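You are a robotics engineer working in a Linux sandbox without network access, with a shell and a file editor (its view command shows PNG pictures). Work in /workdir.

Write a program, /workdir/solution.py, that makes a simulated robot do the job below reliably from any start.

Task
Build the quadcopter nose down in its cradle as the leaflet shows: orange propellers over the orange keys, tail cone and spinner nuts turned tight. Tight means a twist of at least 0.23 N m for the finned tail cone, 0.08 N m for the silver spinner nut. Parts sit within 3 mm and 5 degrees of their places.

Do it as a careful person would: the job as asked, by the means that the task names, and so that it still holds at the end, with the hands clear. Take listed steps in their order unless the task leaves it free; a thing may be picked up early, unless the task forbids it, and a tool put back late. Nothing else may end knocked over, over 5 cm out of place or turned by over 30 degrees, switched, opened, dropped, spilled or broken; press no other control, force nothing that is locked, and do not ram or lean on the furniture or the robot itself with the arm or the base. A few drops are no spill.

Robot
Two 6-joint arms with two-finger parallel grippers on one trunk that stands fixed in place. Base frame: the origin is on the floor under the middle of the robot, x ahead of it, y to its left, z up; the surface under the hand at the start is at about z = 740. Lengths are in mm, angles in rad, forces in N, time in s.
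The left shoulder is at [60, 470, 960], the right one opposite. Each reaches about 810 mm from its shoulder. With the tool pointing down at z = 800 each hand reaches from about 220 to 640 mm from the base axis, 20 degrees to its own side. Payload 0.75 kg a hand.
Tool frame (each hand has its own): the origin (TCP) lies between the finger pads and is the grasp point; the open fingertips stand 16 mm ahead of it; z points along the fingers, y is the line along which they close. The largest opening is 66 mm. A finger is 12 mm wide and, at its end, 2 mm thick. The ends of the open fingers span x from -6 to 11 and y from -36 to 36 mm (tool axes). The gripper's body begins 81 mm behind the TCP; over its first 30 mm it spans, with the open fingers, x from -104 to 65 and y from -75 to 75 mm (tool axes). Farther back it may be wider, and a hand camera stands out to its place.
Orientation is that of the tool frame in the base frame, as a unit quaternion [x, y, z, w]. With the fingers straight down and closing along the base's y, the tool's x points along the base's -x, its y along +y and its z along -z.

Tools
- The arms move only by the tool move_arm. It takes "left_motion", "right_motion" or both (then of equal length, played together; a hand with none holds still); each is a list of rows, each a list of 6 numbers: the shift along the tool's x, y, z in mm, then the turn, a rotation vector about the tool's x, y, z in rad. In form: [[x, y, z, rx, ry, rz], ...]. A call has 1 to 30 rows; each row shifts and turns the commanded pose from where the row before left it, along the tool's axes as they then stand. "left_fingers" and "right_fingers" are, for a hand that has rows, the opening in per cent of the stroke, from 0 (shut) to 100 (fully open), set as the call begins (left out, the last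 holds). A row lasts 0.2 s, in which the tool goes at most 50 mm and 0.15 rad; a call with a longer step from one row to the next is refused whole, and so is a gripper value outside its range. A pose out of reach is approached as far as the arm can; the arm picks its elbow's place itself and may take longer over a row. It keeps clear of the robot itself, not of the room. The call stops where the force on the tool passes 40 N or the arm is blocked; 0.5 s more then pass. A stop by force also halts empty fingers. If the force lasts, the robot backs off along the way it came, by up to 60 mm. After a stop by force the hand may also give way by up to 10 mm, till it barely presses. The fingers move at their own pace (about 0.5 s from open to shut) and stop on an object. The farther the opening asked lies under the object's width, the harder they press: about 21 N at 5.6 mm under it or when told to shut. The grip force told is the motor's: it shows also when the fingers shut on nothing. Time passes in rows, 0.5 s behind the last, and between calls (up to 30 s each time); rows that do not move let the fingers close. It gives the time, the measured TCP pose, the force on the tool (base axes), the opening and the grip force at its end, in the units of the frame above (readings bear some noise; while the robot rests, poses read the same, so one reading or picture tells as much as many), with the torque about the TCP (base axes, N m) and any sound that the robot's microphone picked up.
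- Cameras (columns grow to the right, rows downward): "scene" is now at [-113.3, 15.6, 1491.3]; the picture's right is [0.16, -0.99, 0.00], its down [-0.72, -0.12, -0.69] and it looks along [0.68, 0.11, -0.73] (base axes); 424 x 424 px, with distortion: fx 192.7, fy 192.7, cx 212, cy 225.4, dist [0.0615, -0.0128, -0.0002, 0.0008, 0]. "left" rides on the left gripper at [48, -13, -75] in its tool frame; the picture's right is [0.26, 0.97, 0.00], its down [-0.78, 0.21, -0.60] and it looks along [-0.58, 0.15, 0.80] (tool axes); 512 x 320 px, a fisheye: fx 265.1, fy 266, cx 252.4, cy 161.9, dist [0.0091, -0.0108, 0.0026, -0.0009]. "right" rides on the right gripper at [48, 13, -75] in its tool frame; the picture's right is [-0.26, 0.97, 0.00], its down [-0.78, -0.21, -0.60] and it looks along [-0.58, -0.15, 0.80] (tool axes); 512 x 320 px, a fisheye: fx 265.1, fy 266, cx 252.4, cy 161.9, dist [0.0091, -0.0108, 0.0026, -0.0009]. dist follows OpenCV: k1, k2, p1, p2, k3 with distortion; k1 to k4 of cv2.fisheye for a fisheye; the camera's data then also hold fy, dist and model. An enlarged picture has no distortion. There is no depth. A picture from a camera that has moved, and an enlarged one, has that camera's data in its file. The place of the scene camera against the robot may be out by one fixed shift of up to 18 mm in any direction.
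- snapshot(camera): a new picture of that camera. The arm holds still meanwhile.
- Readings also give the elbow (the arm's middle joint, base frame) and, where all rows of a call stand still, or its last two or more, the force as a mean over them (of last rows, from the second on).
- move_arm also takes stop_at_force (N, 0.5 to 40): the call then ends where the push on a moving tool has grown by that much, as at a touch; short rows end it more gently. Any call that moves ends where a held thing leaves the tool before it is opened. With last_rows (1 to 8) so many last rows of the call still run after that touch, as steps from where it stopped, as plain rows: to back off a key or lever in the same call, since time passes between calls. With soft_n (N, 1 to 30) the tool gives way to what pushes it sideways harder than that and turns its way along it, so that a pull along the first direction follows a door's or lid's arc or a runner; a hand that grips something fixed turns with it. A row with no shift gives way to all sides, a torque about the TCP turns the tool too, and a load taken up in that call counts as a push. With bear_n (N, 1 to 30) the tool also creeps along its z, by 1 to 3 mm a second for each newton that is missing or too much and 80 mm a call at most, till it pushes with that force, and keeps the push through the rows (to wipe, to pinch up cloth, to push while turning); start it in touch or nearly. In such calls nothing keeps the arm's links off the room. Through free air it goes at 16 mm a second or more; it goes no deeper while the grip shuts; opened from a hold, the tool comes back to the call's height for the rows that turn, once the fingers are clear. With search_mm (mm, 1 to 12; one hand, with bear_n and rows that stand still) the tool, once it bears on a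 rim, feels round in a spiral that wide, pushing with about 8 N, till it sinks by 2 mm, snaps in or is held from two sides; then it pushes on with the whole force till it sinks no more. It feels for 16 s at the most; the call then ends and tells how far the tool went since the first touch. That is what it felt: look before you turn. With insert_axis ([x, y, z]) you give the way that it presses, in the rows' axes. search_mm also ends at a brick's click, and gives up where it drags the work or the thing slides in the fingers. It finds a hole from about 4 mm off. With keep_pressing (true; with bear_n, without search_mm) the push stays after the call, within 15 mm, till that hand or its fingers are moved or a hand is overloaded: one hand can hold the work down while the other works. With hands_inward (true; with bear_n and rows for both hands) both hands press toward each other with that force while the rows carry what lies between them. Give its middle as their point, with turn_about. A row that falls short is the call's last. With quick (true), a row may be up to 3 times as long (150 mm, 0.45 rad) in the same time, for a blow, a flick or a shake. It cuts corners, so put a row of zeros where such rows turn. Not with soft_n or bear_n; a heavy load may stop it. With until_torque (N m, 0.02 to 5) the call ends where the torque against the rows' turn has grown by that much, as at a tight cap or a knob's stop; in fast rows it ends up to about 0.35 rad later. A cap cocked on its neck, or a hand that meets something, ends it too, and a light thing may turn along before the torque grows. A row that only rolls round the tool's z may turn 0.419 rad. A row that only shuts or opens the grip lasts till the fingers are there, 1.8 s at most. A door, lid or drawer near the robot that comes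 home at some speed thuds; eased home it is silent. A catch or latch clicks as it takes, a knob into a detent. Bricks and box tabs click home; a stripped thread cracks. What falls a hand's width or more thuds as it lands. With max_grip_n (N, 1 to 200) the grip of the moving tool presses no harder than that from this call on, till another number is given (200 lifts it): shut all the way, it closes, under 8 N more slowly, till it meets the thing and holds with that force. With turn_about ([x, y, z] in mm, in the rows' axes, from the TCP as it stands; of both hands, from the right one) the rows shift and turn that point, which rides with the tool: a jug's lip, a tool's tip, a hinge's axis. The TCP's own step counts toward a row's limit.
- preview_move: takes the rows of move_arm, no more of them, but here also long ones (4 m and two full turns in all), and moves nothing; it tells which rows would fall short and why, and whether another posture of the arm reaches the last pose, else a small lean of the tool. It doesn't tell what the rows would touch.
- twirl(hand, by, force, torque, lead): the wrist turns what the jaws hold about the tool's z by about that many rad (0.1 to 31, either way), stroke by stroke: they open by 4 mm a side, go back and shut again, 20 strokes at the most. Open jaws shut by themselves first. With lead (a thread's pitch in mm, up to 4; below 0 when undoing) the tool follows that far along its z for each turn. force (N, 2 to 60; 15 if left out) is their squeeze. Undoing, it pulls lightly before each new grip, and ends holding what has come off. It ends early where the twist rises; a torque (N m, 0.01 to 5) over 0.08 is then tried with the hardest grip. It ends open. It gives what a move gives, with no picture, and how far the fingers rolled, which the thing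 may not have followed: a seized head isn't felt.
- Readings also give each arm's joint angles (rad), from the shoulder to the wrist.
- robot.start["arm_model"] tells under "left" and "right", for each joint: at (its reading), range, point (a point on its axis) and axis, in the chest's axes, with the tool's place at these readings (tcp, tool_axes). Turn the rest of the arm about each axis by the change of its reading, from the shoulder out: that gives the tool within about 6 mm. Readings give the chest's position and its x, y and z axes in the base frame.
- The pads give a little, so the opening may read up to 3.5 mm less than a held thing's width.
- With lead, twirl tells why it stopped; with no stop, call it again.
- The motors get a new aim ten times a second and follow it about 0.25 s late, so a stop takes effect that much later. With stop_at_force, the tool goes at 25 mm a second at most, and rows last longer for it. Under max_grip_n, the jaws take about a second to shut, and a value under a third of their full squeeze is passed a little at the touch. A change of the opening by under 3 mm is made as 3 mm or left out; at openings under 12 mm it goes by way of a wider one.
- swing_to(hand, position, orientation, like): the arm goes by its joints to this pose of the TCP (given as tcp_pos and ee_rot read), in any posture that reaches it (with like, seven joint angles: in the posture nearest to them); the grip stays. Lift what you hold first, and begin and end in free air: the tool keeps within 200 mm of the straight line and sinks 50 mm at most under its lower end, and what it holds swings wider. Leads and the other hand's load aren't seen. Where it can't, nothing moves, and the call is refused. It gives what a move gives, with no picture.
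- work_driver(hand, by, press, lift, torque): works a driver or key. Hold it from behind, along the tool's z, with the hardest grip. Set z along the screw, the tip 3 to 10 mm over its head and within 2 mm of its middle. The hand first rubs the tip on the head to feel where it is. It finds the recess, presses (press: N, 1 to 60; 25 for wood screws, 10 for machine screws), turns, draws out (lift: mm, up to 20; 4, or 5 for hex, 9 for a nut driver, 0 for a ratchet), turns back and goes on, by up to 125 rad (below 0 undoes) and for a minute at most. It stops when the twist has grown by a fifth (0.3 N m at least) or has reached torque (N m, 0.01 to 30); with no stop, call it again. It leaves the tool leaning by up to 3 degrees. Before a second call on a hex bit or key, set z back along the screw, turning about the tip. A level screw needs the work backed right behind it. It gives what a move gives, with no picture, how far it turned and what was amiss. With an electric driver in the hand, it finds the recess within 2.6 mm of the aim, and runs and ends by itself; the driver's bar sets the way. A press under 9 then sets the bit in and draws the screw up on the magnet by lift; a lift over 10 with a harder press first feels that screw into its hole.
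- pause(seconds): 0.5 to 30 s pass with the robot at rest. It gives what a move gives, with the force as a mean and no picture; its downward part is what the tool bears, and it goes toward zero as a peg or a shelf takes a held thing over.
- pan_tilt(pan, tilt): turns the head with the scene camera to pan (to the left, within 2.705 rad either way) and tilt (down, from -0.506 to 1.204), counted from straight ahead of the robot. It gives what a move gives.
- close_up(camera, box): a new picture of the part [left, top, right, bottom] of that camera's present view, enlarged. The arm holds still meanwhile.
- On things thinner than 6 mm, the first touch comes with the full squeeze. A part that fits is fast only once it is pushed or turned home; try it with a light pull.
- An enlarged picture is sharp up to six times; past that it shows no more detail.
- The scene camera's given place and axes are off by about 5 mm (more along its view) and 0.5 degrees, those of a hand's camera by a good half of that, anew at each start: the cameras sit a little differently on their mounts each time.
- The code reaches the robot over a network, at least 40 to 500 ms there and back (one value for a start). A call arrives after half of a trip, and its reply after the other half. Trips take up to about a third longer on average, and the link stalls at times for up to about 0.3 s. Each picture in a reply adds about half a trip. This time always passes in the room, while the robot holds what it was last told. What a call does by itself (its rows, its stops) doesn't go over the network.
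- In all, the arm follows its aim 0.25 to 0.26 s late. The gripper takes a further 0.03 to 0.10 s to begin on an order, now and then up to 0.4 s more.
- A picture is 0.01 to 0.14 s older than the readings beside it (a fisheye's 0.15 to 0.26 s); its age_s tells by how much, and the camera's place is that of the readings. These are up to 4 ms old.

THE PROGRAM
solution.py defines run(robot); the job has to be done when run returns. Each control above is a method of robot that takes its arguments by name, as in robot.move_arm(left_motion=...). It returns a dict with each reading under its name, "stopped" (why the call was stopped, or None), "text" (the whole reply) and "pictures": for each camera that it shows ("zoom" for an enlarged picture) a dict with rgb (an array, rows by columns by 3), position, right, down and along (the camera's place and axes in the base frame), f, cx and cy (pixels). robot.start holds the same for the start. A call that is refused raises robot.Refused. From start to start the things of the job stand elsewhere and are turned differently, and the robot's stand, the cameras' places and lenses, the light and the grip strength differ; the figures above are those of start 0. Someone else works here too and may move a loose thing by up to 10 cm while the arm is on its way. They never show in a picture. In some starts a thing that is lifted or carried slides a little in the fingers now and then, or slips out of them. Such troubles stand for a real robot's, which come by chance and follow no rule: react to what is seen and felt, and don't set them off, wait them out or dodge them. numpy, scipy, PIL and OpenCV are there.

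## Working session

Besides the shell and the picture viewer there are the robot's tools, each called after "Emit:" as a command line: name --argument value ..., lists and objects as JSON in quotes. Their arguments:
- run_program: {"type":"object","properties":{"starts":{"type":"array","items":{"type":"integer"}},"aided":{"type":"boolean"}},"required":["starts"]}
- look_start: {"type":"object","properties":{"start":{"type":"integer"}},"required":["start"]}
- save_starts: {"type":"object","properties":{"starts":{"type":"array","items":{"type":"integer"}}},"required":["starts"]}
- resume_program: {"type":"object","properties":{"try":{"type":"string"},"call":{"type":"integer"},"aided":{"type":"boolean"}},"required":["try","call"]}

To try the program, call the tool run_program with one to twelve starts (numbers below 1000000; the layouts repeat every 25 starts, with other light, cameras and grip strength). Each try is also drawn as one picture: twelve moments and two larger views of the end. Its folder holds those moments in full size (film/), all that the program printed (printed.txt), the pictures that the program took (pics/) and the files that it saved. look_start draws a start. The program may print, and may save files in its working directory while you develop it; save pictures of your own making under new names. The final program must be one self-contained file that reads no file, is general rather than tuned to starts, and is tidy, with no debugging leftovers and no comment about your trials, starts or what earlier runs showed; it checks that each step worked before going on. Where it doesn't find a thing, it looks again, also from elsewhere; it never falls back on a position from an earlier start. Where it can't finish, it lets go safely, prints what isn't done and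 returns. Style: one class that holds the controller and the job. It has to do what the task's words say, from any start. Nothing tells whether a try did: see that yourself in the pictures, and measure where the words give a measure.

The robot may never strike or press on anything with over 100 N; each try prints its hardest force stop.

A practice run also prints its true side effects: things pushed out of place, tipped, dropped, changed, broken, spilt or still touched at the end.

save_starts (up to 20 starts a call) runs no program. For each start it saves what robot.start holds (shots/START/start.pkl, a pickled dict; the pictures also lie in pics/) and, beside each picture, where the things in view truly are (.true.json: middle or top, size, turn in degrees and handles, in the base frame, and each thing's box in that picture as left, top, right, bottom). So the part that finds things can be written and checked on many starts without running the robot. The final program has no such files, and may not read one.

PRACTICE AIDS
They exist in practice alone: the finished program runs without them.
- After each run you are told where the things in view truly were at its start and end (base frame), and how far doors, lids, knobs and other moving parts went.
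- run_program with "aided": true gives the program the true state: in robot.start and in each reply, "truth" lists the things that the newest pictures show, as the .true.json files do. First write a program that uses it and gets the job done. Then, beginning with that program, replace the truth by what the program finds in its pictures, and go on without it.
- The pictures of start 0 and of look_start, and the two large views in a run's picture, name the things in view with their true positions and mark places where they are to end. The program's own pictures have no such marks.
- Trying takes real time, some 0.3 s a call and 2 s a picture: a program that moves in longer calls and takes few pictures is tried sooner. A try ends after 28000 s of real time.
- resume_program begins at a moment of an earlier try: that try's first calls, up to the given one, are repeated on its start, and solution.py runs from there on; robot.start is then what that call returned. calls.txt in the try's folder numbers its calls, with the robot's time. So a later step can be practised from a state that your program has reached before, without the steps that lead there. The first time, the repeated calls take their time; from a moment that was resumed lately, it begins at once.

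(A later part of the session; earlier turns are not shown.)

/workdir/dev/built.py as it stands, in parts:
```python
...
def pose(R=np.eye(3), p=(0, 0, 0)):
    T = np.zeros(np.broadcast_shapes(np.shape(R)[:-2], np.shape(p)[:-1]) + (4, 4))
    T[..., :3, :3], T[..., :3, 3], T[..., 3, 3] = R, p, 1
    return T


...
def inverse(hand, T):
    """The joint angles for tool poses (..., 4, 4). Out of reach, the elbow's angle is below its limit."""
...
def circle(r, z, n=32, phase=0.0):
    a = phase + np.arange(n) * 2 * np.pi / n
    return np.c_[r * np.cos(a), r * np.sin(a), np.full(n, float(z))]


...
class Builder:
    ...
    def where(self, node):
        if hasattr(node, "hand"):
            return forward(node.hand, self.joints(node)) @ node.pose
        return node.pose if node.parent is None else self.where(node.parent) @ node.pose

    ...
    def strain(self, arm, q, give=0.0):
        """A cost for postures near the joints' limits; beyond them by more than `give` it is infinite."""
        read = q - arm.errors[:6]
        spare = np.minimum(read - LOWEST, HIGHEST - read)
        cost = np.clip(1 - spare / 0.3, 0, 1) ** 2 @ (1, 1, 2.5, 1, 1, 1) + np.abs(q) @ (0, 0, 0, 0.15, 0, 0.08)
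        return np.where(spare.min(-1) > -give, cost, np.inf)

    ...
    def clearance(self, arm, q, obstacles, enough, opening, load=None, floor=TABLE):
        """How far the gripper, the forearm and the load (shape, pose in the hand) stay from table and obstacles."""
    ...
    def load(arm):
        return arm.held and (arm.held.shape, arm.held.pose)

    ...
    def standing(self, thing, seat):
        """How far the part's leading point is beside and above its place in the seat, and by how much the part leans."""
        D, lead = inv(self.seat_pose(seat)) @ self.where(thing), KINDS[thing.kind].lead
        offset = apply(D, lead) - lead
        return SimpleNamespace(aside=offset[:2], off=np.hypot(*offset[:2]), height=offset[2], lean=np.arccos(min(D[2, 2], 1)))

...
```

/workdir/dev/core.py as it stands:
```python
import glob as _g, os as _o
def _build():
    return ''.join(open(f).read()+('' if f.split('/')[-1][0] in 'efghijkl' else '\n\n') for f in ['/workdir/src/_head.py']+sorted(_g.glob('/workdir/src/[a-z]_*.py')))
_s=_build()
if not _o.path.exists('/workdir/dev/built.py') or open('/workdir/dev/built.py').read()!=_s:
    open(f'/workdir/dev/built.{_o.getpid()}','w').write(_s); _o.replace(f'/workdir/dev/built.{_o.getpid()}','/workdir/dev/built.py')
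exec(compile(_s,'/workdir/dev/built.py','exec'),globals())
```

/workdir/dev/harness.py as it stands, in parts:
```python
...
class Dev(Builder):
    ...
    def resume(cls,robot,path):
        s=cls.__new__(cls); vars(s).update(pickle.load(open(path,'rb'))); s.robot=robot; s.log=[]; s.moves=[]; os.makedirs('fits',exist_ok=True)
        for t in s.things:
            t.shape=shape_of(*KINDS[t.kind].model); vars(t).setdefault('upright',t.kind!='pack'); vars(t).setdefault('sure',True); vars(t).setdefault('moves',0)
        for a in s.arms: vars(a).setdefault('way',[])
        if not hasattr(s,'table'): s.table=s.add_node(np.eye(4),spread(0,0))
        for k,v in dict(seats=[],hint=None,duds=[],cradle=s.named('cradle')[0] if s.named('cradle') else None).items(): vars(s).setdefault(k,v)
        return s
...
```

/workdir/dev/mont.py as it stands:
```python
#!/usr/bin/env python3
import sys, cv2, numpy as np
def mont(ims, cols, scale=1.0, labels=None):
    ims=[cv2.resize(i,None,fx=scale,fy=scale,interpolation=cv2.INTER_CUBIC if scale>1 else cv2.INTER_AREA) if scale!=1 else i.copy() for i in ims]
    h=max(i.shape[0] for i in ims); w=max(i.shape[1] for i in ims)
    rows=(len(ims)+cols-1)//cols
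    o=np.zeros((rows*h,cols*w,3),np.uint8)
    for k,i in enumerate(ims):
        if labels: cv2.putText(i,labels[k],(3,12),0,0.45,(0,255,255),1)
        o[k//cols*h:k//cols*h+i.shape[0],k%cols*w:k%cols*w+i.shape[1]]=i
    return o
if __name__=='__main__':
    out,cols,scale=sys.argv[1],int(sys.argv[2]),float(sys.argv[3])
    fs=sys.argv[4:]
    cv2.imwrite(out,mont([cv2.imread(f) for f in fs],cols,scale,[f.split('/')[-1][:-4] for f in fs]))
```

```bash
cd /workdir; grep -n "def label_test" -A28 src/d_vision.py; grep -n "def tints\|tints" src/d_vision.py; sed -n 1,75p src/c_parts.py; cat dev/t28.py
```

```text
224:def label_test(picture, T, others):
225-    """Whether the pack at T in the camera's axes has its white label where it should; None if no end of it shows."""
226-    eye, top = inv(T)[:3, 3], KINDS["pack"].top[2]
227-    z = top * (eye[2] > top / 2)
228-    shades = []
229-    for points in (np.vstack([circle(r, z, 12) for r in (3, 6, 9)]), mirrored([(13, 0, z), (0, 13, z)], 0, 1)):
230-        points = apply(T, points)
231-        for shape, U, margin in others:
232-            points = points[~hidden(apply(inv(U), points), inv(U)[:3, 3], shape, margin)]
233-        pixels = project(picture, points).round().astype(int)
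234-        shades.append(picture.rgb[tuple(pixels[((pixels >= 0) & (pixels < picture.size)).all(1)].T[::-1])] + 2.0)
235-    middle, rim = shades
236-    if len(middle) < 15 or len(rim) < 4 or (eye[2] - z) * (1 if z else -1) < 0.25 * np.linalg.norm(eye - z * Z):
237-        return None
238-    white = (middle.min(1) > 0.7 * middle.max(1)) & (middle.min(1) > 1.25 * np.median(rim.min(1)))
239-    return (white.mean() > 0.7) == (z > 0)
240-
241-
242-# ---------------------------------------------------------------- finding things on the table
243-
244-def top_view(tiles, C, low, high, zoom):
245-    """Joins enlarged pictures of the camera at C into one that looks straight down from there on a part of the table,
246-    with `zoom` pixels to the millimetre."""
247-    def lens(f, centre):
248-        return np.array([[f, 0, centre[0]], [0, f, centre[1]], [0, 0, 1]])
249-
250-    cy, cx, f = zoom * (np.r_[high, TABLE] - C[:3, 3]) * (1, 1, -1)
251-    view = dict(f=f, cx=cx, cy=cy, position=C[:3, 3], right=-Y, down=-X, along=-Z)
252-    size, total, weights = tuple((zoom * np.subtract(high, low))[::-1].astype(int)), 0, 0
263:    picture.tints = tints(picture)
315:def tints(picture):
# ---------------------------------------------------------------- what things look like, z up as they stand in the craft

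TABLE = 740.0
TRAY = np.array([145.0, 120.0, 6.0])      # half its length and width, and its height
EVERY_WAY = np.arange(24) * np.pi / 12


def cradle_model(plate=64.61, thick=7.52, top=110.06, bottom=69.81, outer=37.11, inner=28.69, mouth=30.62,
                 throat=107.24, post_x=25.72, post_y=21.6, post=4.2, pad=15.93, pad_top=11.4, mark_in=41.79,
                 mark_out=56.17, mark=8.24, screw_at=57.1, screw=4.23):
    """The slots for the keys lie along x."""
    angles = np.linspace(0.111, np.pi - 0.111, 9)
    section = [(inner, 0, bottom), (outer, 0, bottom), (outer, 0, top), (mouth, 0, top), (inner, 0, throat)]
    ring = [solid(np.vstack([turned(section, a), turned(section, b)]), "cream") for a, b in zip(angles, angles[1:])]
    posts = [solid(lathe([(post, thick), (post, bottom)], 16, (post_x, s * post_y, 0)), "steel") for s in (1, -1)]
    solids = [solid(box(plate, plate, (0, thick)), "steel"), solid(lathe([(pad, thick), (pad, pad_top)]), "black")]
    marks = [outline([(mark_in, -mark, thick), (mark_out, 0, thick), (mark_in, mark, thick)], Z, "orange")]
    screws = [outline(circle(screw, thick + 0.3, 16) + (screw_at, screw_at, 0), Z, "black")]
    return solids + round_about(ring + posts, 2), round_about(marks, 2) + round_about(screws, 4)


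def fuselage_model(r0=28.01, r1=28.08, r2=27.65, r3=25.93, r4=22.37, r5=17.33, r6=6.4, key=33.13, key_thick=3.07,
                   key_top=-50.16, key_high=-62.02, key_low=-99.14, key_foot=-101.76, slot=3.37, slot_foot=-49.92,
                   bay=15.53, head=6.84, head_in=18.25, head_out=22.91, window=4.62, window_top=-11.57,
                   window_foot=-24.42, lens=6.51):
    """From the middle of the tail's face; the keys lie along x."""
    profile = [(r0, -9), (r1, -112), (r2, -126), (r3, -140), (r4, -153), (r5, -164), (r6, -172)]
    fin = [(26, key_thick, key_top), (key, key_thick, key_high), (key, key_thick, key_low), (26, key_thick, key_foot)]
    wall = np.sqrt(r0 ** 2 - slot ** 2)
    tee = [(wall, slot), (head_out, slot), (head_out, head), (head_in, head)]
    lines = [patch((wall, -slot, slot_foot), 2 * slot * Y, -slot_foot * Z, "black"),
             outline([(x, y, 0) for x, y in tee] + [(x, -y, 0) for x, y in tee[::-1]], Z, "black", closed=False),
             patch(turned((r0, -window, window_foot), np.pi / 4), turned(2 * window * Y, np.pi / 4),
                   (window_top - window_foot) * Z, "black")]
    collar = np.vstack([circle(r0, 0, 48, -np.pi / 4)[:13], [(bay, -bay, 0), (bay, bay, 0)]])
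    return ([solid(lathe(profile, 48), "dark")] + round_about([solid(np.vstack([collar, collar - 9 * Z]), "dark")], 4)
            + round_about([solid(mirrored(fin, 1), "orange")], 2),
            round_about(lines, 4) + [outline(circle(lens, -172, 16)[::-1], -Z)])


def wing_model(back=-86.6, head_out=-82.56, neck_out=-76.37, head=6.46, neck=3.04, foot=-50.41, bevel=4.7, inset=2.22,
               neck_foot=-49.67, neck_inset=1.35, root_top=-1.78, root_thick=5.8, root_foot=-47.55, tip_top=-1.92,
               tip_thick=3.9, tip_foot=-23.83, edge=0.25, fat1=0.8, fat2=1.0, fat3=0.73, fat4=0.29, pod0=13.83,
               pod1=13.33, pod2=10.63, pod3=6.72, pod_top=-1.7, pod_tip=-37.77, can=14.42, can_foot=-0.24,
               can_top=15.47, boss=5.56, boss_top=17.33, shaft=2.51, shaft_top=32.02):
    """From the motor's axis at the height of the root's top; x points away from the fuselage."""
    tee = np.vstack([box((back, head_out), head, (foot + bevel, 0)),
                     box((back + inset / 2, head_out - inset / 2), head - inset, (foot, foot))])
    stem = np.vstack([box((head_out, neck_out), neck, (foot + bevel, 0)),
                      box((head_out, neck_out), neck - neck_inset, (neck_foot, neck_foot))])
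    blade = [(x, thick * fat, top + chord * (bottom - top))
             for x, thick, top, bottom in ((neck_out, root_thick, root_top, root_foot), (-8, tip_thick, tip_top, tip_foot))
             for chord, fat in ((0, edge), (0.35, fat1), (0.68, fat2), (0.88, fat3), (0.975, fat4), (1, 0.1))]
    pod = [(pod0, pod_top), (pod1, pod_tip + 21), (pod2, pod_tip + 10), (pod3, pod_tip + 3), (2, pod_tip)]
    return [solid(tee, "dark"), solid(stem, "dark"), solid(mirrored(blade, 1), "dark", 60), solid(lathe(pod), "dark", 45),
            solid(lathe([(can, can_foot), (can, can_top)]), "black"),
            solid(lathe([(boss, can_top), (boss, boss_top)], 16), "steel"),
            solid(lathe([(shaft, boss_top), (shaft, shaft_top - 0.6), (shaft - 0.6, shaft_top)], 16), "steel", 50)], []


def pack_model(side=15.18, top=61.32, bevel=2.3, label=11.16, print_side=12.63, print_foot=8.13, print_top=48.12):
    body = np.vstack([box(side, side - bevel, (bevel, top - bevel)), box(side - bevel, side, (bevel, top - bevel)),
                      box(side - bevel, side - bevel, (0, top))])
    sides = [patch((side, -print_side, print_foot), 2 * print_side * Y, (print_top - print_foot) * Z, "black")]
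    return ([solid(body, "green", 60)],
            [patch((-label, -label, top), 2 * label * X, 2 * label * Y, "white")] + round_about(sides, 4))


def controller_model(plug=14.46, disc_foot=8.26, disc=23.07, disc_top=10.54, board=13.79, low_board=15.69,
                     board_foot=23.22, board_top=24.65, bolt_at=11.27, bolt=2.18, bolt_top=25.46, chip=6.37):
    bolts = [solid(lathe([(bolt, disc_top), (bolt, bolt_top)], 12, (bolt_at, bolt_at, 0)), "gold")]
    return ([solid(box(plug, plug, (0, disc_foot)), "black"),
             solid(lathe([(disc, disc_foot), (disc, disc_top)], 48), "blue"),
             solid(box(board, board, (low_board, low_board + 1.2)), "blue"),
             solid(box(board - 2, board - 2, (low_board, board_foot)), None, drawn=False),
from harness import *
b=Dev.resume(None,'/workdir/runs/045_start13/ck_t2.pkl')
for a in b.arms:
    print(a.hand,a.held and a.held.kind,np.degrees(a.errors[:6]))
for seat in [s for s in b.seats if not s.done and b.seat_pose(s)[0,3]>600]:
    th=[t for t in b.named(seat.kind) if not t.fitted][0]
    g=grasps_of(th.kind); f=b.seat_costs(th,seat)
    tilt=np.degrees(np.arccos(-g.poses[0,:,2,2]))*np.sign(g.poses[0,:,2,0])
    z=apply(g.poses[0],(PAD_X,0,13))[:,2]
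    print(seat.kind,b.seat_pose(seat)[:3,3])
    ob=b.obstacles(but=[th]); pl=b.free_places(th,100,ob); h=b.options(th,pl,ob).min(2).min(1); hl=b.options(th,pl,ob,lax=True).min(2).min(1)
    part=KINDS[th.kind]
    poses = b.seat_pose(seat, part.drop) @ pose(rz(np.arange(part.spins // len(part.turns)) * 2 * np.pi / part.spins))
    fl = b.options(th, poses, ob, part.stroke - part.drop + part.hover,True).min((1,2))
    for i in np.argsort(tilt+z*1e-3):
        if np.isfinite(fl[:,i]).any() or np.isfinite(hl[:,i]).any(): print(f'  tilt {tilt[i]:6.1f} z {z[i]:.1f} final',f[:,i],'lax',fl[:,i],'table',h[:,i],hl[:,i])
```

```bash
cd /workdir; sed -n 1,40p src/d_vision.py; sed -n 310,325p src/d_vision.py; cat dev/fits.py; grep -n "fuselage\|cradle" runs/045_start21/log.txt | head -40 | cut -c1-170
```

```text
# ---------------------------------------------------------------- fitting shapes to the edges in a picture

BINS = 8


def told_pose(data):
    """The camera's pose as the picture's data give it."""
    U, _, V = np.linalg.svd(np.c_[data["right"], data["down"], data["along"]])
    return pose(U @ V, data["position"])


def lens_pixels(lens, points):
    """Where points in the camera's axes show in its plain picture."""
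    r = np.maximum(np.hypot(points[:, 0], points[:, 1]), 1e-6)
    angle = np.arctan2(r, points[:, 2])
    if len(lens["dist"]) == 5:
        angle = np.tan(np.minimum(angle, 1.0))
    bent = angle * (1 + lens["dist"][0] * angle ** 2 + lens["dist"][1] * angle ** 4)
    return (lens["cx"], lens["cy"]) + lens["f"] * points[:, :2] * (bent / r)[:, None]


def make_picture(data):
    """An enlarged (hence pinhole) picture, in tones that make the grain about even."""
    tone = np.sqrt(data["rgb"].astype(np.float32) + 4)
    grey = tone.mean(2)
    tone = np.dstack([grey, 0.6 * (tone[..., 0] - tone[..., 2]), 0.9 * (tone[..., 1] - grey)])
    smooth = cv2.GaussianBlur(tone, (0, 0), 1.0)
    grain = np.median(np.linalg.norm(smooth[::3, 2::3][:, :100] - smooth[::3, :-2:3][:, :100], axis=2)) / 2
    return SimpleNamespace(rgb=data["rgb"], tone=tone, smooth=smooth, grain=max(grain, 0.012), f=data["f"],
                           centre=np.array([data["cx"], data["cy"]]) - 0.5, size=np.array(grey.shape[::-1]),
                           told=told_pose(data), maps={}, covered=None)


def project(picture, points):
    """Pixels of points given in the camera's axes."""
    return picture.centre + picture.f * points[..., :2] / np.maximum(points[..., 2:], 1e-3)


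def ridges(picture):
    """The strength of the picture's thin edges, and their directions in steps of a half turn / BINS."""
    picture.known |= grown(mask, round(2.4 * picture.zoom))
    ridges(picture)[0][picture.known] = 0
    picture.maps = {"ridges": ridges(picture)}


def tints(picture):
    """Which pixels of a top view have each tint."""
    logs = np.log(cv2.blur(picture.rgb.clip(0).astype(np.float32), (2, 2)) + 6)
    grey = logs.mean(2)
    light, warm, green = grey - np.median(grey[picture.covered]), logs[..., 0] - logs[..., 2], logs[..., 1] - grey
    glint = grey - cv2.medianBlur((40 * grey).astype(np.uint8), 30 * picture.zoom + 1) / 40
    masks = {"green": green > 0.12, "blue": warm < -0.45, "orange": warm > 0.65, "white": (light > 0.2) & (warm < 0.3),
             "dark": (light < -0.1) & (np.abs(warm + 0.07) < 0.2), "grey": np.abs(warm + 0.05) < 0.15,
             "pale": light > -0.6, "shiny": (glint > 0.22) & (np.abs(warm) < 0.25)}
    return {tint: mask & picture.covered for tint, mask in masks.items()}
import sys,glob,cv2
from mont import mont
d=glob.glob(f'/workdir/runs/{int(sys.argv[1].split(":")[0]):03d}_start{(sys.argv[1].split(":")+["*"])[1]}')[0]
ix=[]
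for a in sys.argv[4:]:
    p=list(map(int,a.split('-'))); ix+=range(p[0],p[-1]+1)
cv2.imwrite('/workdir/v/a.png',mont([cv2.resize(cv2.imread(f'{d}/fits/{i}.jpg'),(512,512)) for i in ix],int(sys.argv[2]),float(sys.argv[3])))
2:[51s cpu35 c18]   fit 2 left cradle q0.78 n400 d23.6/-12.9 r4.7
3:[55s cpu36 c20]   fit 3 left cradle q0.79 n400 d2.7/-2.6 r0.3
4:[61s cpu36 c22]   fit 4 left cradle q0.82 n400 d0.9/1.3 r0.2
5:[70s cpu36 c25]   fit 5 left cradle q0.77 n400 d0.2/0.6 r0.1
6:[76s cpu36 c27]   fit 6 left cradle q0.86 n400 d0.3/0.1 r0.1
7:[85s cpu36 c30]   fit 7 right cradle q0.85 n400 d8.2/8.0 r2.7
8:[90s cpu37 c32]   fit 8 right cradle q0.79 n400 d3.1/0.1 r0.5
9:[96s cpu37 c34]   fit 9 right cradle q0.82 n400 d1.2/2.9 r0.3
10:[103s cpu37 c36]   fit 10 right cradle q0.84 n400 d3.2/-1.4 r0.6
11:[107s cpu37 c38]   fit 11 right cradle q0.79 n400 d0.2/0.3 r0.1
20:[142s cpu39 c55]   fit 20 right fuselage q0.74 n400 d3.9/-4.1 r0.2
29:[156s cpu41 c64] SEAT 0 fuselage [543.22  51.44 924.85]
40:[207s cpu45 c88]   fit 34 right fuselage q0.71 n400 d0.8/0.1 r0.2
41:[207s cpu46 c88] pick_for fuselage [ inf 0.28] [0.21 0.61] [ inf 3.67]
42:[212s cpu46 c90]   fit 35 right fuselage q0.70 n400 d0.2/-0.5 r0.0
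43:[215s cpu47 c92]   fit 36 right fuselage q0.70 n357 d0.3/-0.3 r0.1
44:[219s cpu47 c94] grip fuselage width 56 59.5 [-1.94 -0.6  -0.97 -0.2  -0.26  0.09]
45:[222s cpu47 c96]   fit 37 right fuselage q0.73 n379 d2.2/0.5 r0.8
48:[227s cpu48 c98]   fit 38 right fuselage q0.71 n379 d0.1/-0.2 r0.1
49:[236s cpu48 c101]   fit 39 left fuselage q0.61 n400 d1.6/1.1 r0.2
50:[247s cpu48 c104]   fit 40 left fuselage q0.85 n400 d0.4/-1.5 r0.5
51:[249s cpu48 c106]   fit 41 left fuselage q0.88 n400 d0.3/-0.4 r0.1
52:[255s cpu48 c109] grip fuselage width 56 54.7 [-0.26 -0.06  0.    0.15  0.07 -0.03]
53:[258s cpu49 c112]   fit 42 right fuselage q0.72 n394 d1.0/-0.1 r0.7
54:[258s cpu49 c113]   fit 43 left fuselage q0.82 n400 d1.0/0.2 r0.6
56:[270s cpu49 c116]   fit 44 left fuselage q0.80 n400 d0.1/-0.0 r0.2
57:[270s cpu49 c117]   fit 45 left fuselage q0.81 n400 d0.1/0.0 r0.2
58:[270s cpu49 c118]   fit 46 right cradle q0.81 n400 d1.4/1.4 r0.1
59:[270s cpu49 c119]   fit 47 right fuselage q0.82 n400 d1.3/-0.2 r0.3
60:[270s cpu50 c120]   fit 48 scene cradle q0.87 n400 d0.2/-0.6 r0.1
61:[270s cpu50 c121]   fit 49 scene fuselage q0.81 n337 d1.2/1.7 r0.2
62:[279s cpu50 c123]   fit 50 right fuselage q0.72 n385 d0.9/1.2 r0.1
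63:[279s cpu50 c124]   fit 51 right cradle q0.79 n400 d0.4/0.2 r0.2
64:[279s cpu50 c124] lined fuselage [  0.32  -2.73 111.86] rot [-0.04  0.01 -0.22] [-5.1, 3.0, -1.7] 54.7
65:[285s cpu50 c126]   fit 52 left fuselage q0.80 n400 d0.1/-0.1 r0.1
66:[285s cpu50 c127]   fit 53 right fuselage q0.82 n400 d0.5/0.4 r0.1
67:[285s cpu50 c128]   fit 54 right cradle q0.75 n400 d0.2/0.3 r0.1
68:[285s cpu51 c129]   fit 55 scene fuselage q0.81 n258 d0.4/2.1 r0.1
69:[285s cpu51 c130]   fit 56 scene cradle q0.86 n400 d0.0/-1.0 r0.1
70:[290s cpu51 c131]    land fuselage [ 0.34 -0.18 30.68] rot [-0.27 -0.14 -0.2 ] [6.1, -2.1, -1.0] 54.7
```

```bash
cd /workdir; grep -n "SETBACK\|gauge\|scan \|SEAT" runs/045_start21/log.txt | cut -c1-200; grep -n -B3 -A22 "slipped out" runs/045_start21/log.txt | cut -c1-160 | head -60; grep -n "def best_fit" -A48 src/d_vision.py
```

```text
1:[9s cpu35 c16]   scan 1 leaf 0.80 crad 0.92 rack 0.82 tray 0.83 bin 0.84 spoo 0.87 fuse 0.62 pack 0.87 cont 0.81 cone 0.86 wing 0.86 wing 0.81 wing 0.81 wing 0.70 oran 0.98 oran 0.97 whit 0.98 whit 
29:[156s cpu41 c64] SEAT 0 fuselage [543.22  51.44 924.85]
255:[517s cpu67 c348] SETBACK RuntimeError('the fuselage does not go in') enter:2193 < fit:2223 < install:2506 < install:79 < advance:2584
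274:[534s cpu68 c368] SEAT 0 fuselage [542.94  51.3  924.57]
472:[788s cpu89 c593] SETBACK RuntimeError('the fuselage does not go in') enter:2193 < fit:2223 < install:2506 < install:79 < advance:2584
491:[805s cpu90 c612] SEAT 0 fuselage [542.89  51.51 924.61]
720:[1167s cpu114 c896] SETBACK RuntimeError('the fuselage does not go in') enter:2193 < fit:2223 < install:2506 < install:79 < advance:2584
723:[1187s cpu114 c901] SETBACK RuntimeError('the fuselage has slipped out') check_grip:1944 < check_hold:1948 < recover:2546
741:[1188s cpu121 c935]   scan 575 ~fuse 0.36
742:[1222s cpu123 c938]   scan 576 ~fuse 0.02
743:[1230s cpu126 c943]   scan 577 ~fuse 0.30
744:[1239s cpu129 c948]   scan 578 ~fuse 0.06
745:[1248s cpu132 c953]   scan 579 ~fuse 0.08
746:[1259s cpu134 c957]   scan 580 ~fuse 0.04
747:[1267s cpu137 c962]   scan 581 ~fuse 0.01
748:[1279s cpu139 c968]   scan 582 ~fuse 0.09
749:[1288s cpu142 c971]   scan 583 ~fuse 0.08
750:[1301s cpu145 c977]   scan 584 ~fuse 0.46
751:[1314s cpu148 c982]   scan 585 ~fuse 0.25
752:[1324s cpu148 c985]   scan 586 
753:[1328s cpu151 c988]   scan 587 ~fuse 0.20
754:[1336s cpu153 c991]   scan 588 ~fuse 0.13
755:[1342s cpu156 c994]   scan 589 ~fuse 0.29
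756:[1349s cpu159 c997]   scan 590 ~fuse 0.06
757:[1357s cpu162 c1000]   scan 591 ~fuse 0.10
758:[1357s cpu162 c1000] SEAT 0 fuselage [542.9   51.5  924.38]
759:[1357s cpu162 c1000] SETBACK RuntimeError('no fuselage is found') choose:2464 < install:2503 < install:79 < advance:2584
777:[1369s cpu168 c1035]   scan 607 ~fuse 0.37
778:[1403s cpu171 c1038]   scan 608 ~fuse 0.13
779:[1411s cpu174 c1043]   scan 609 ~fuse 0.23
780:[1420s cpu177 c1048]   scan 610 ~fuse 0.13
781:[1429s cpu180 c1051]   scan 611 ~fuse 0.08
782:[1436s cpu182 c1054]   scan 612 ~fuse 0.09
783:[1442s cpu185 c1059]   scan 613 ~fuse 0.13
784:[1450s cpu189 c1064]   scan 614 ~fuse 0.12
785:[1459s cpu191 c1067]   scan 615 ~fuse 0.09
786:[1470s cpu194 c1071]   scan 616 ~fuse 0.42
787:[1478s cpu197 c1074]   scan 617 ~fuse 0.29
788:[1486s cpu200 c1079]   scan 618 ~fuse 0.20
789:[1494s cpu203 c1082]   scan 619 ~fuse 0.10
790:[1502s cpu206 c1087]   scan 620 ~fuse 0.09
791:[1512s cpu209 c1090]   scan 621 ~fuse 0.09
792:[1519s cpu211 c1095]   scan 622 ~fuse 0.32
793:[1530s cpu214 c1100]   scan 623 ~fuse 0.37
794:[1530s cpu214 c1100] SEAT 0 fuselage [542.91  51.5  924.38]
795:[1530s cpu214 c1100] SETBACK RuntimeError('no fuselage is found') choose:2464 < install:2503 < install:79 < advance:2584
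720-[1167s cpu114 c896] SETBACK RuntimeError('the fuselage does not go in') enter:2193 < fit:2223 < install:2506 < install:79 < advance:2584
721-[1167s cpu114 c896] CHECKPOINT t3 497 MB
722-[1178s cpu114 c898]    TEXT stopped in row 17 (left hand): the held thing left the tool; the commanded pose is now the measured one
723:[1187s cpu114 c901] SETBACK RuntimeError('the fuselage has slipped out') check_grip:1944 < check_hold:1948 < recover:2546
724-[1187s cpu114 c901] CHECKPOINT t4 497 MB
725-[1188s cpu114 c903]   fit 560 scene pack q0.89 n183 d0.4/1.2 r0.1
726-[1188s cpu114 c903] label True
727-[1188s cpu114 c904]   fit 561 scene controller q0.81 n224 d0.5/-3.0 r0.3
728-[1188s cpu114 c905]   fit 562 scene cone q0.85 n257 d1.5/-4.4 r0.1
729-[1188s cpu114 c906]   fit 563 scene wing q0.84 n258 d0.0/0.3 r0.1
730-[1188s cpu114 c907]   fit 564 scene wing q0.85 n233 d0.2/0.7 r0.1
731-[1188s cpu114 c908]   fit 565 scene wing q0.82 n255 d0.2/0.8 r0.1
732-[1188s cpu114 c909]   fit 566 scene wing q0.86 n216 d0.6/-1.2 r0.1
733-[1188s cpu114 c910]   fit 567 scene orange propeller q0.97 n91 d0.4/1.8 r0.1
734-[1188s cpu114 c911]   fit 568 scene orange propeller q0.97 n88 d0.4/1.9 r0.1
735-[1188s cpu114 c912]   fit 569 scene white propeller q0.98 n82 d0.5/1.5 r0.1
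736-[1188s cpu114 c913]   fit 570 scene white propeller q0.98 n88 d0.4/1.2 r0.1
737-[1188s cpu114 c914]   fit 571 scene nut q0.78 n39 d0.8/3.6 r0.3
738-[1188s cpu114 c915]   fit 572 scene nut q0.80 n41 d1.7/-6.6 r0.2
739-[1188s cpu114 c916]   fit 573 scene nut q0.80 n46 d1.4/2.8 r0.5
740-[1188s cpu114 c917]   fit 574 scene nut q0.77 n42 d1.1/-2.0 r0.2
741-[1188s cpu121 c935]   scan 575 ~fuse 0.36
742-[1222s cpu123 c938]   scan 576 ~fuse 0.02
743-[1230s cpu126 c943]   scan 577 ~fuse 0.30
744-[1239s cpu129 c948]   scan 578 ~fuse 0.06
745-[1248s cpu132 c953]   scan 579 ~fuse 0.08
198:def best_fit(picture, shape, prior, cov, others, rng):
199-    """Searches and fits the pose, more often where the match is poor."""
200-    best = None
201-    for attempt in range(3):
202-        T = search_pose(picture, shape, prior, cov, others, rng)
203-        fit = fit_pose(picture, shape, prior, cov, others, search_pose(picture, shape, T, cov / 9, others, rng, 600))
204-        if fit and best and stride(gap(fit.pose, best.pose)) < 1.5:
205-            return best
206-        if fit and (best is None or fit.quality > best.quality):
207-            best = fit
208-        if best and best.quality > 0.75:
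209-            break
210-    return best
211-
212-
213-def fit_noise(picture, shape, T):
214-    """The covariance of a fit's errors that no number of edge samples takes away; it is widest along the ray."""
215-    ray = shape.middle - inv(T)[:3, 3]
216-    distance = np.linalg.norm(ray)
217-    blur = 0.1 + 0.15 * distance / picture.f
218-    cov = spread(blur, np.degrees(blur / shape.radius))
219-    cov[:3, :3] += np.outer(ray, ray) * (blur / shape.radius) ** 2
220-    A = adjoint(pose(p=shape.middle))
221-    return A @ cov @ A.T
222-
223-
224-def label_test(picture, T, others):
225-    """Whether the pack at T in the camera's axes has its white label where it should; None if no end of it shows."""
226-    eye, top = inv(T)[:3, 3], KINDS["pack"].top[2]
227-    z = top * (eye[2] > top / 2)
228-    shades = []
229-    for points in (np.vstack([circle(r, z, 12) for r in (3, 6, 9)]), mirrored([(13, 0, z), (0, 13, z)], 0, 1)):
230-        points = apply(T, points)
231-        for shape, U, margin in others:
232-            points = points[~hidden(apply(inv(U), points), inv(U)[:3, 3], shape, margin)]
233-        pixels = project(picture, points).round().astype(int)
234-        shades.append(picture.rgb[tuple(pixels[((pixels >= 0) & (pixels < picture.size)).all(1)].T[::-1])] + 2.0)
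235-    middle, rim = shades
236-    if len(middle) < 15 or len(rim) < 4 or (eye[2] - z) * (1 if z else -1) < 0.25 * np.linalg.norm(eye - z * Z):
237-        return None
238-    white = (middle.min(1) > 0.7 * middle.max(1)) & (middle.min(1) > 1.25 * np.median(rim.min(1)))
239-    return (white.mean() > 0.7) == (z > 0)
240-
241-
242-# ---------------------------------------------------------------- finding things on the table
243-
244-def top_view(tiles, C, low, high, zoom):
245-    """Joins enlarged pictures of the camera at C into one that looks straight down from there on a part of the table,
246-    with `zoom` pixels to the millimetre."""
```

```bash
cd /workdir/dev; export OPENBLAS_NUM_THREADS=1; cat > t31.py <<'E'
from harness import *
b=Dev.resume(None,'/workdir/runs/045_start21/ck_t3.pkl')
arm=[a for a in b.arms if a.held][0]; seat=b.seats[0]
print(arm.hand, vars(b.standing(arm.held,seat)), b.where(arm))
start, obstacles = b.where(arm), b.obstacles(arm)
for k in range(3):
  for aside in np.vstack([0 * Z, *(circle(far, 0, 4) for far in (25, 90))]):
    way = np.vstack([np.linspace(5 * Z, 5 * Z + aside, 10), np.linspace(aside + 10 * Z, aside + LIFT * Z, 8)])
    q = inverse(arm.hand, pose(p=way+50*k*Z) @ start)
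    ok=np.isfinite(b.strain(arm,q,GIVE))
    print(k,aside, ok.sum(), b.clearance(arm, q, obstacles, 4, arm.opening, b.load(arm)).round(1) if ok.all() else '')
E
python3 t31.py; sed -n 895,900p ../runs/045_start21/calls.txt | cut -c1-200
```

```text
left {'aside': array([-0.09,  0.06]), 'off': np.float64(0.10410689944040068), 'height': np.float64(36.89235122753642), 'lean': np.float64(0.025937164751370805)} [[ -0.38   0.91   0.14 544.55]
 [  0.85   0.4   -0.35  48.5 ]
 [ -0.37  -0.01  -0.93 948.41]
 [  0.     0.     0.     1.  ]]
0 [0. 0. 0.] 11 
0 [25.  0.  0.] 2 
0 [ 0. 25.  0.] 18 [ -0.   -2.6  -5.2  -7.8 -10.4 -12.9 -15.4 -17.6 -19.6 -20.8 -20.3 -19.7 -18.3 -16.9 -15.4 -13.7 -11.4  -7.3]
0 [-25.   0.   0.] 18 [ -0.   -2.6  -5.4  -8.1 -10.7 -13.3 -15.9 -18.3 -20.5 -22.1 -21.6 -21.  -19.6 -18.1 -15.9 -13.  -10.6  -6.9]
0 [ -0. -25.   0.] 2 
0 [90.  0.  0.] 1 
0 [ 0. 90.  0.] 18 [ -0.   -9.4 -18.  -21.2 -22.3 -13.6  -3.9   4.    4.    4.    4.    4.    4.    4.    4.    4.    4.    4. ]
0 [-90.   0.   0.] 18 [ -0.   -9.6 -18.8 -21.9 -23.3 -13.9  -4.    4.    4.    4.    4.    4.    4.    4.    4.    4.    4.    4. ]
0 [ -0. -90.   0.] 1 
1 [0. 0. 0.] 0 
1 [25.  0.  0.] 0 
1 [ 0. 25.  0.] 0 
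1 [-25.   0.   0.] 5 
1 [ -0. -25.   0.] 0 
1 [90.  0.  0.] 0 
1 [ 0. 90.  0.] 15 
1 [-90.   0.   0.] 16 
1 [ -0. -90.   0.] 0 
2 [0. 0. 0.] 0 
2 [25.  0.  0.] 0 
2 [ 0. 25.  0.] 0 
2 [-25.   0.   0.] 0 
2 [ -0. -25.   0.] 0 
2 [90.  0.  0.] 0 
2 [ 0. 90.  0.] 7 
2 [-90.   0.   0.] 13 
2 [ -0. -90.   0.] 0 
895 1170.5 s close_up
896 1171.4 s close_up
897 1173.3 s move_arm
898 1178.0 s move_arm
899 1179.3 s swing_to
900 1183.2 s move_arm
```

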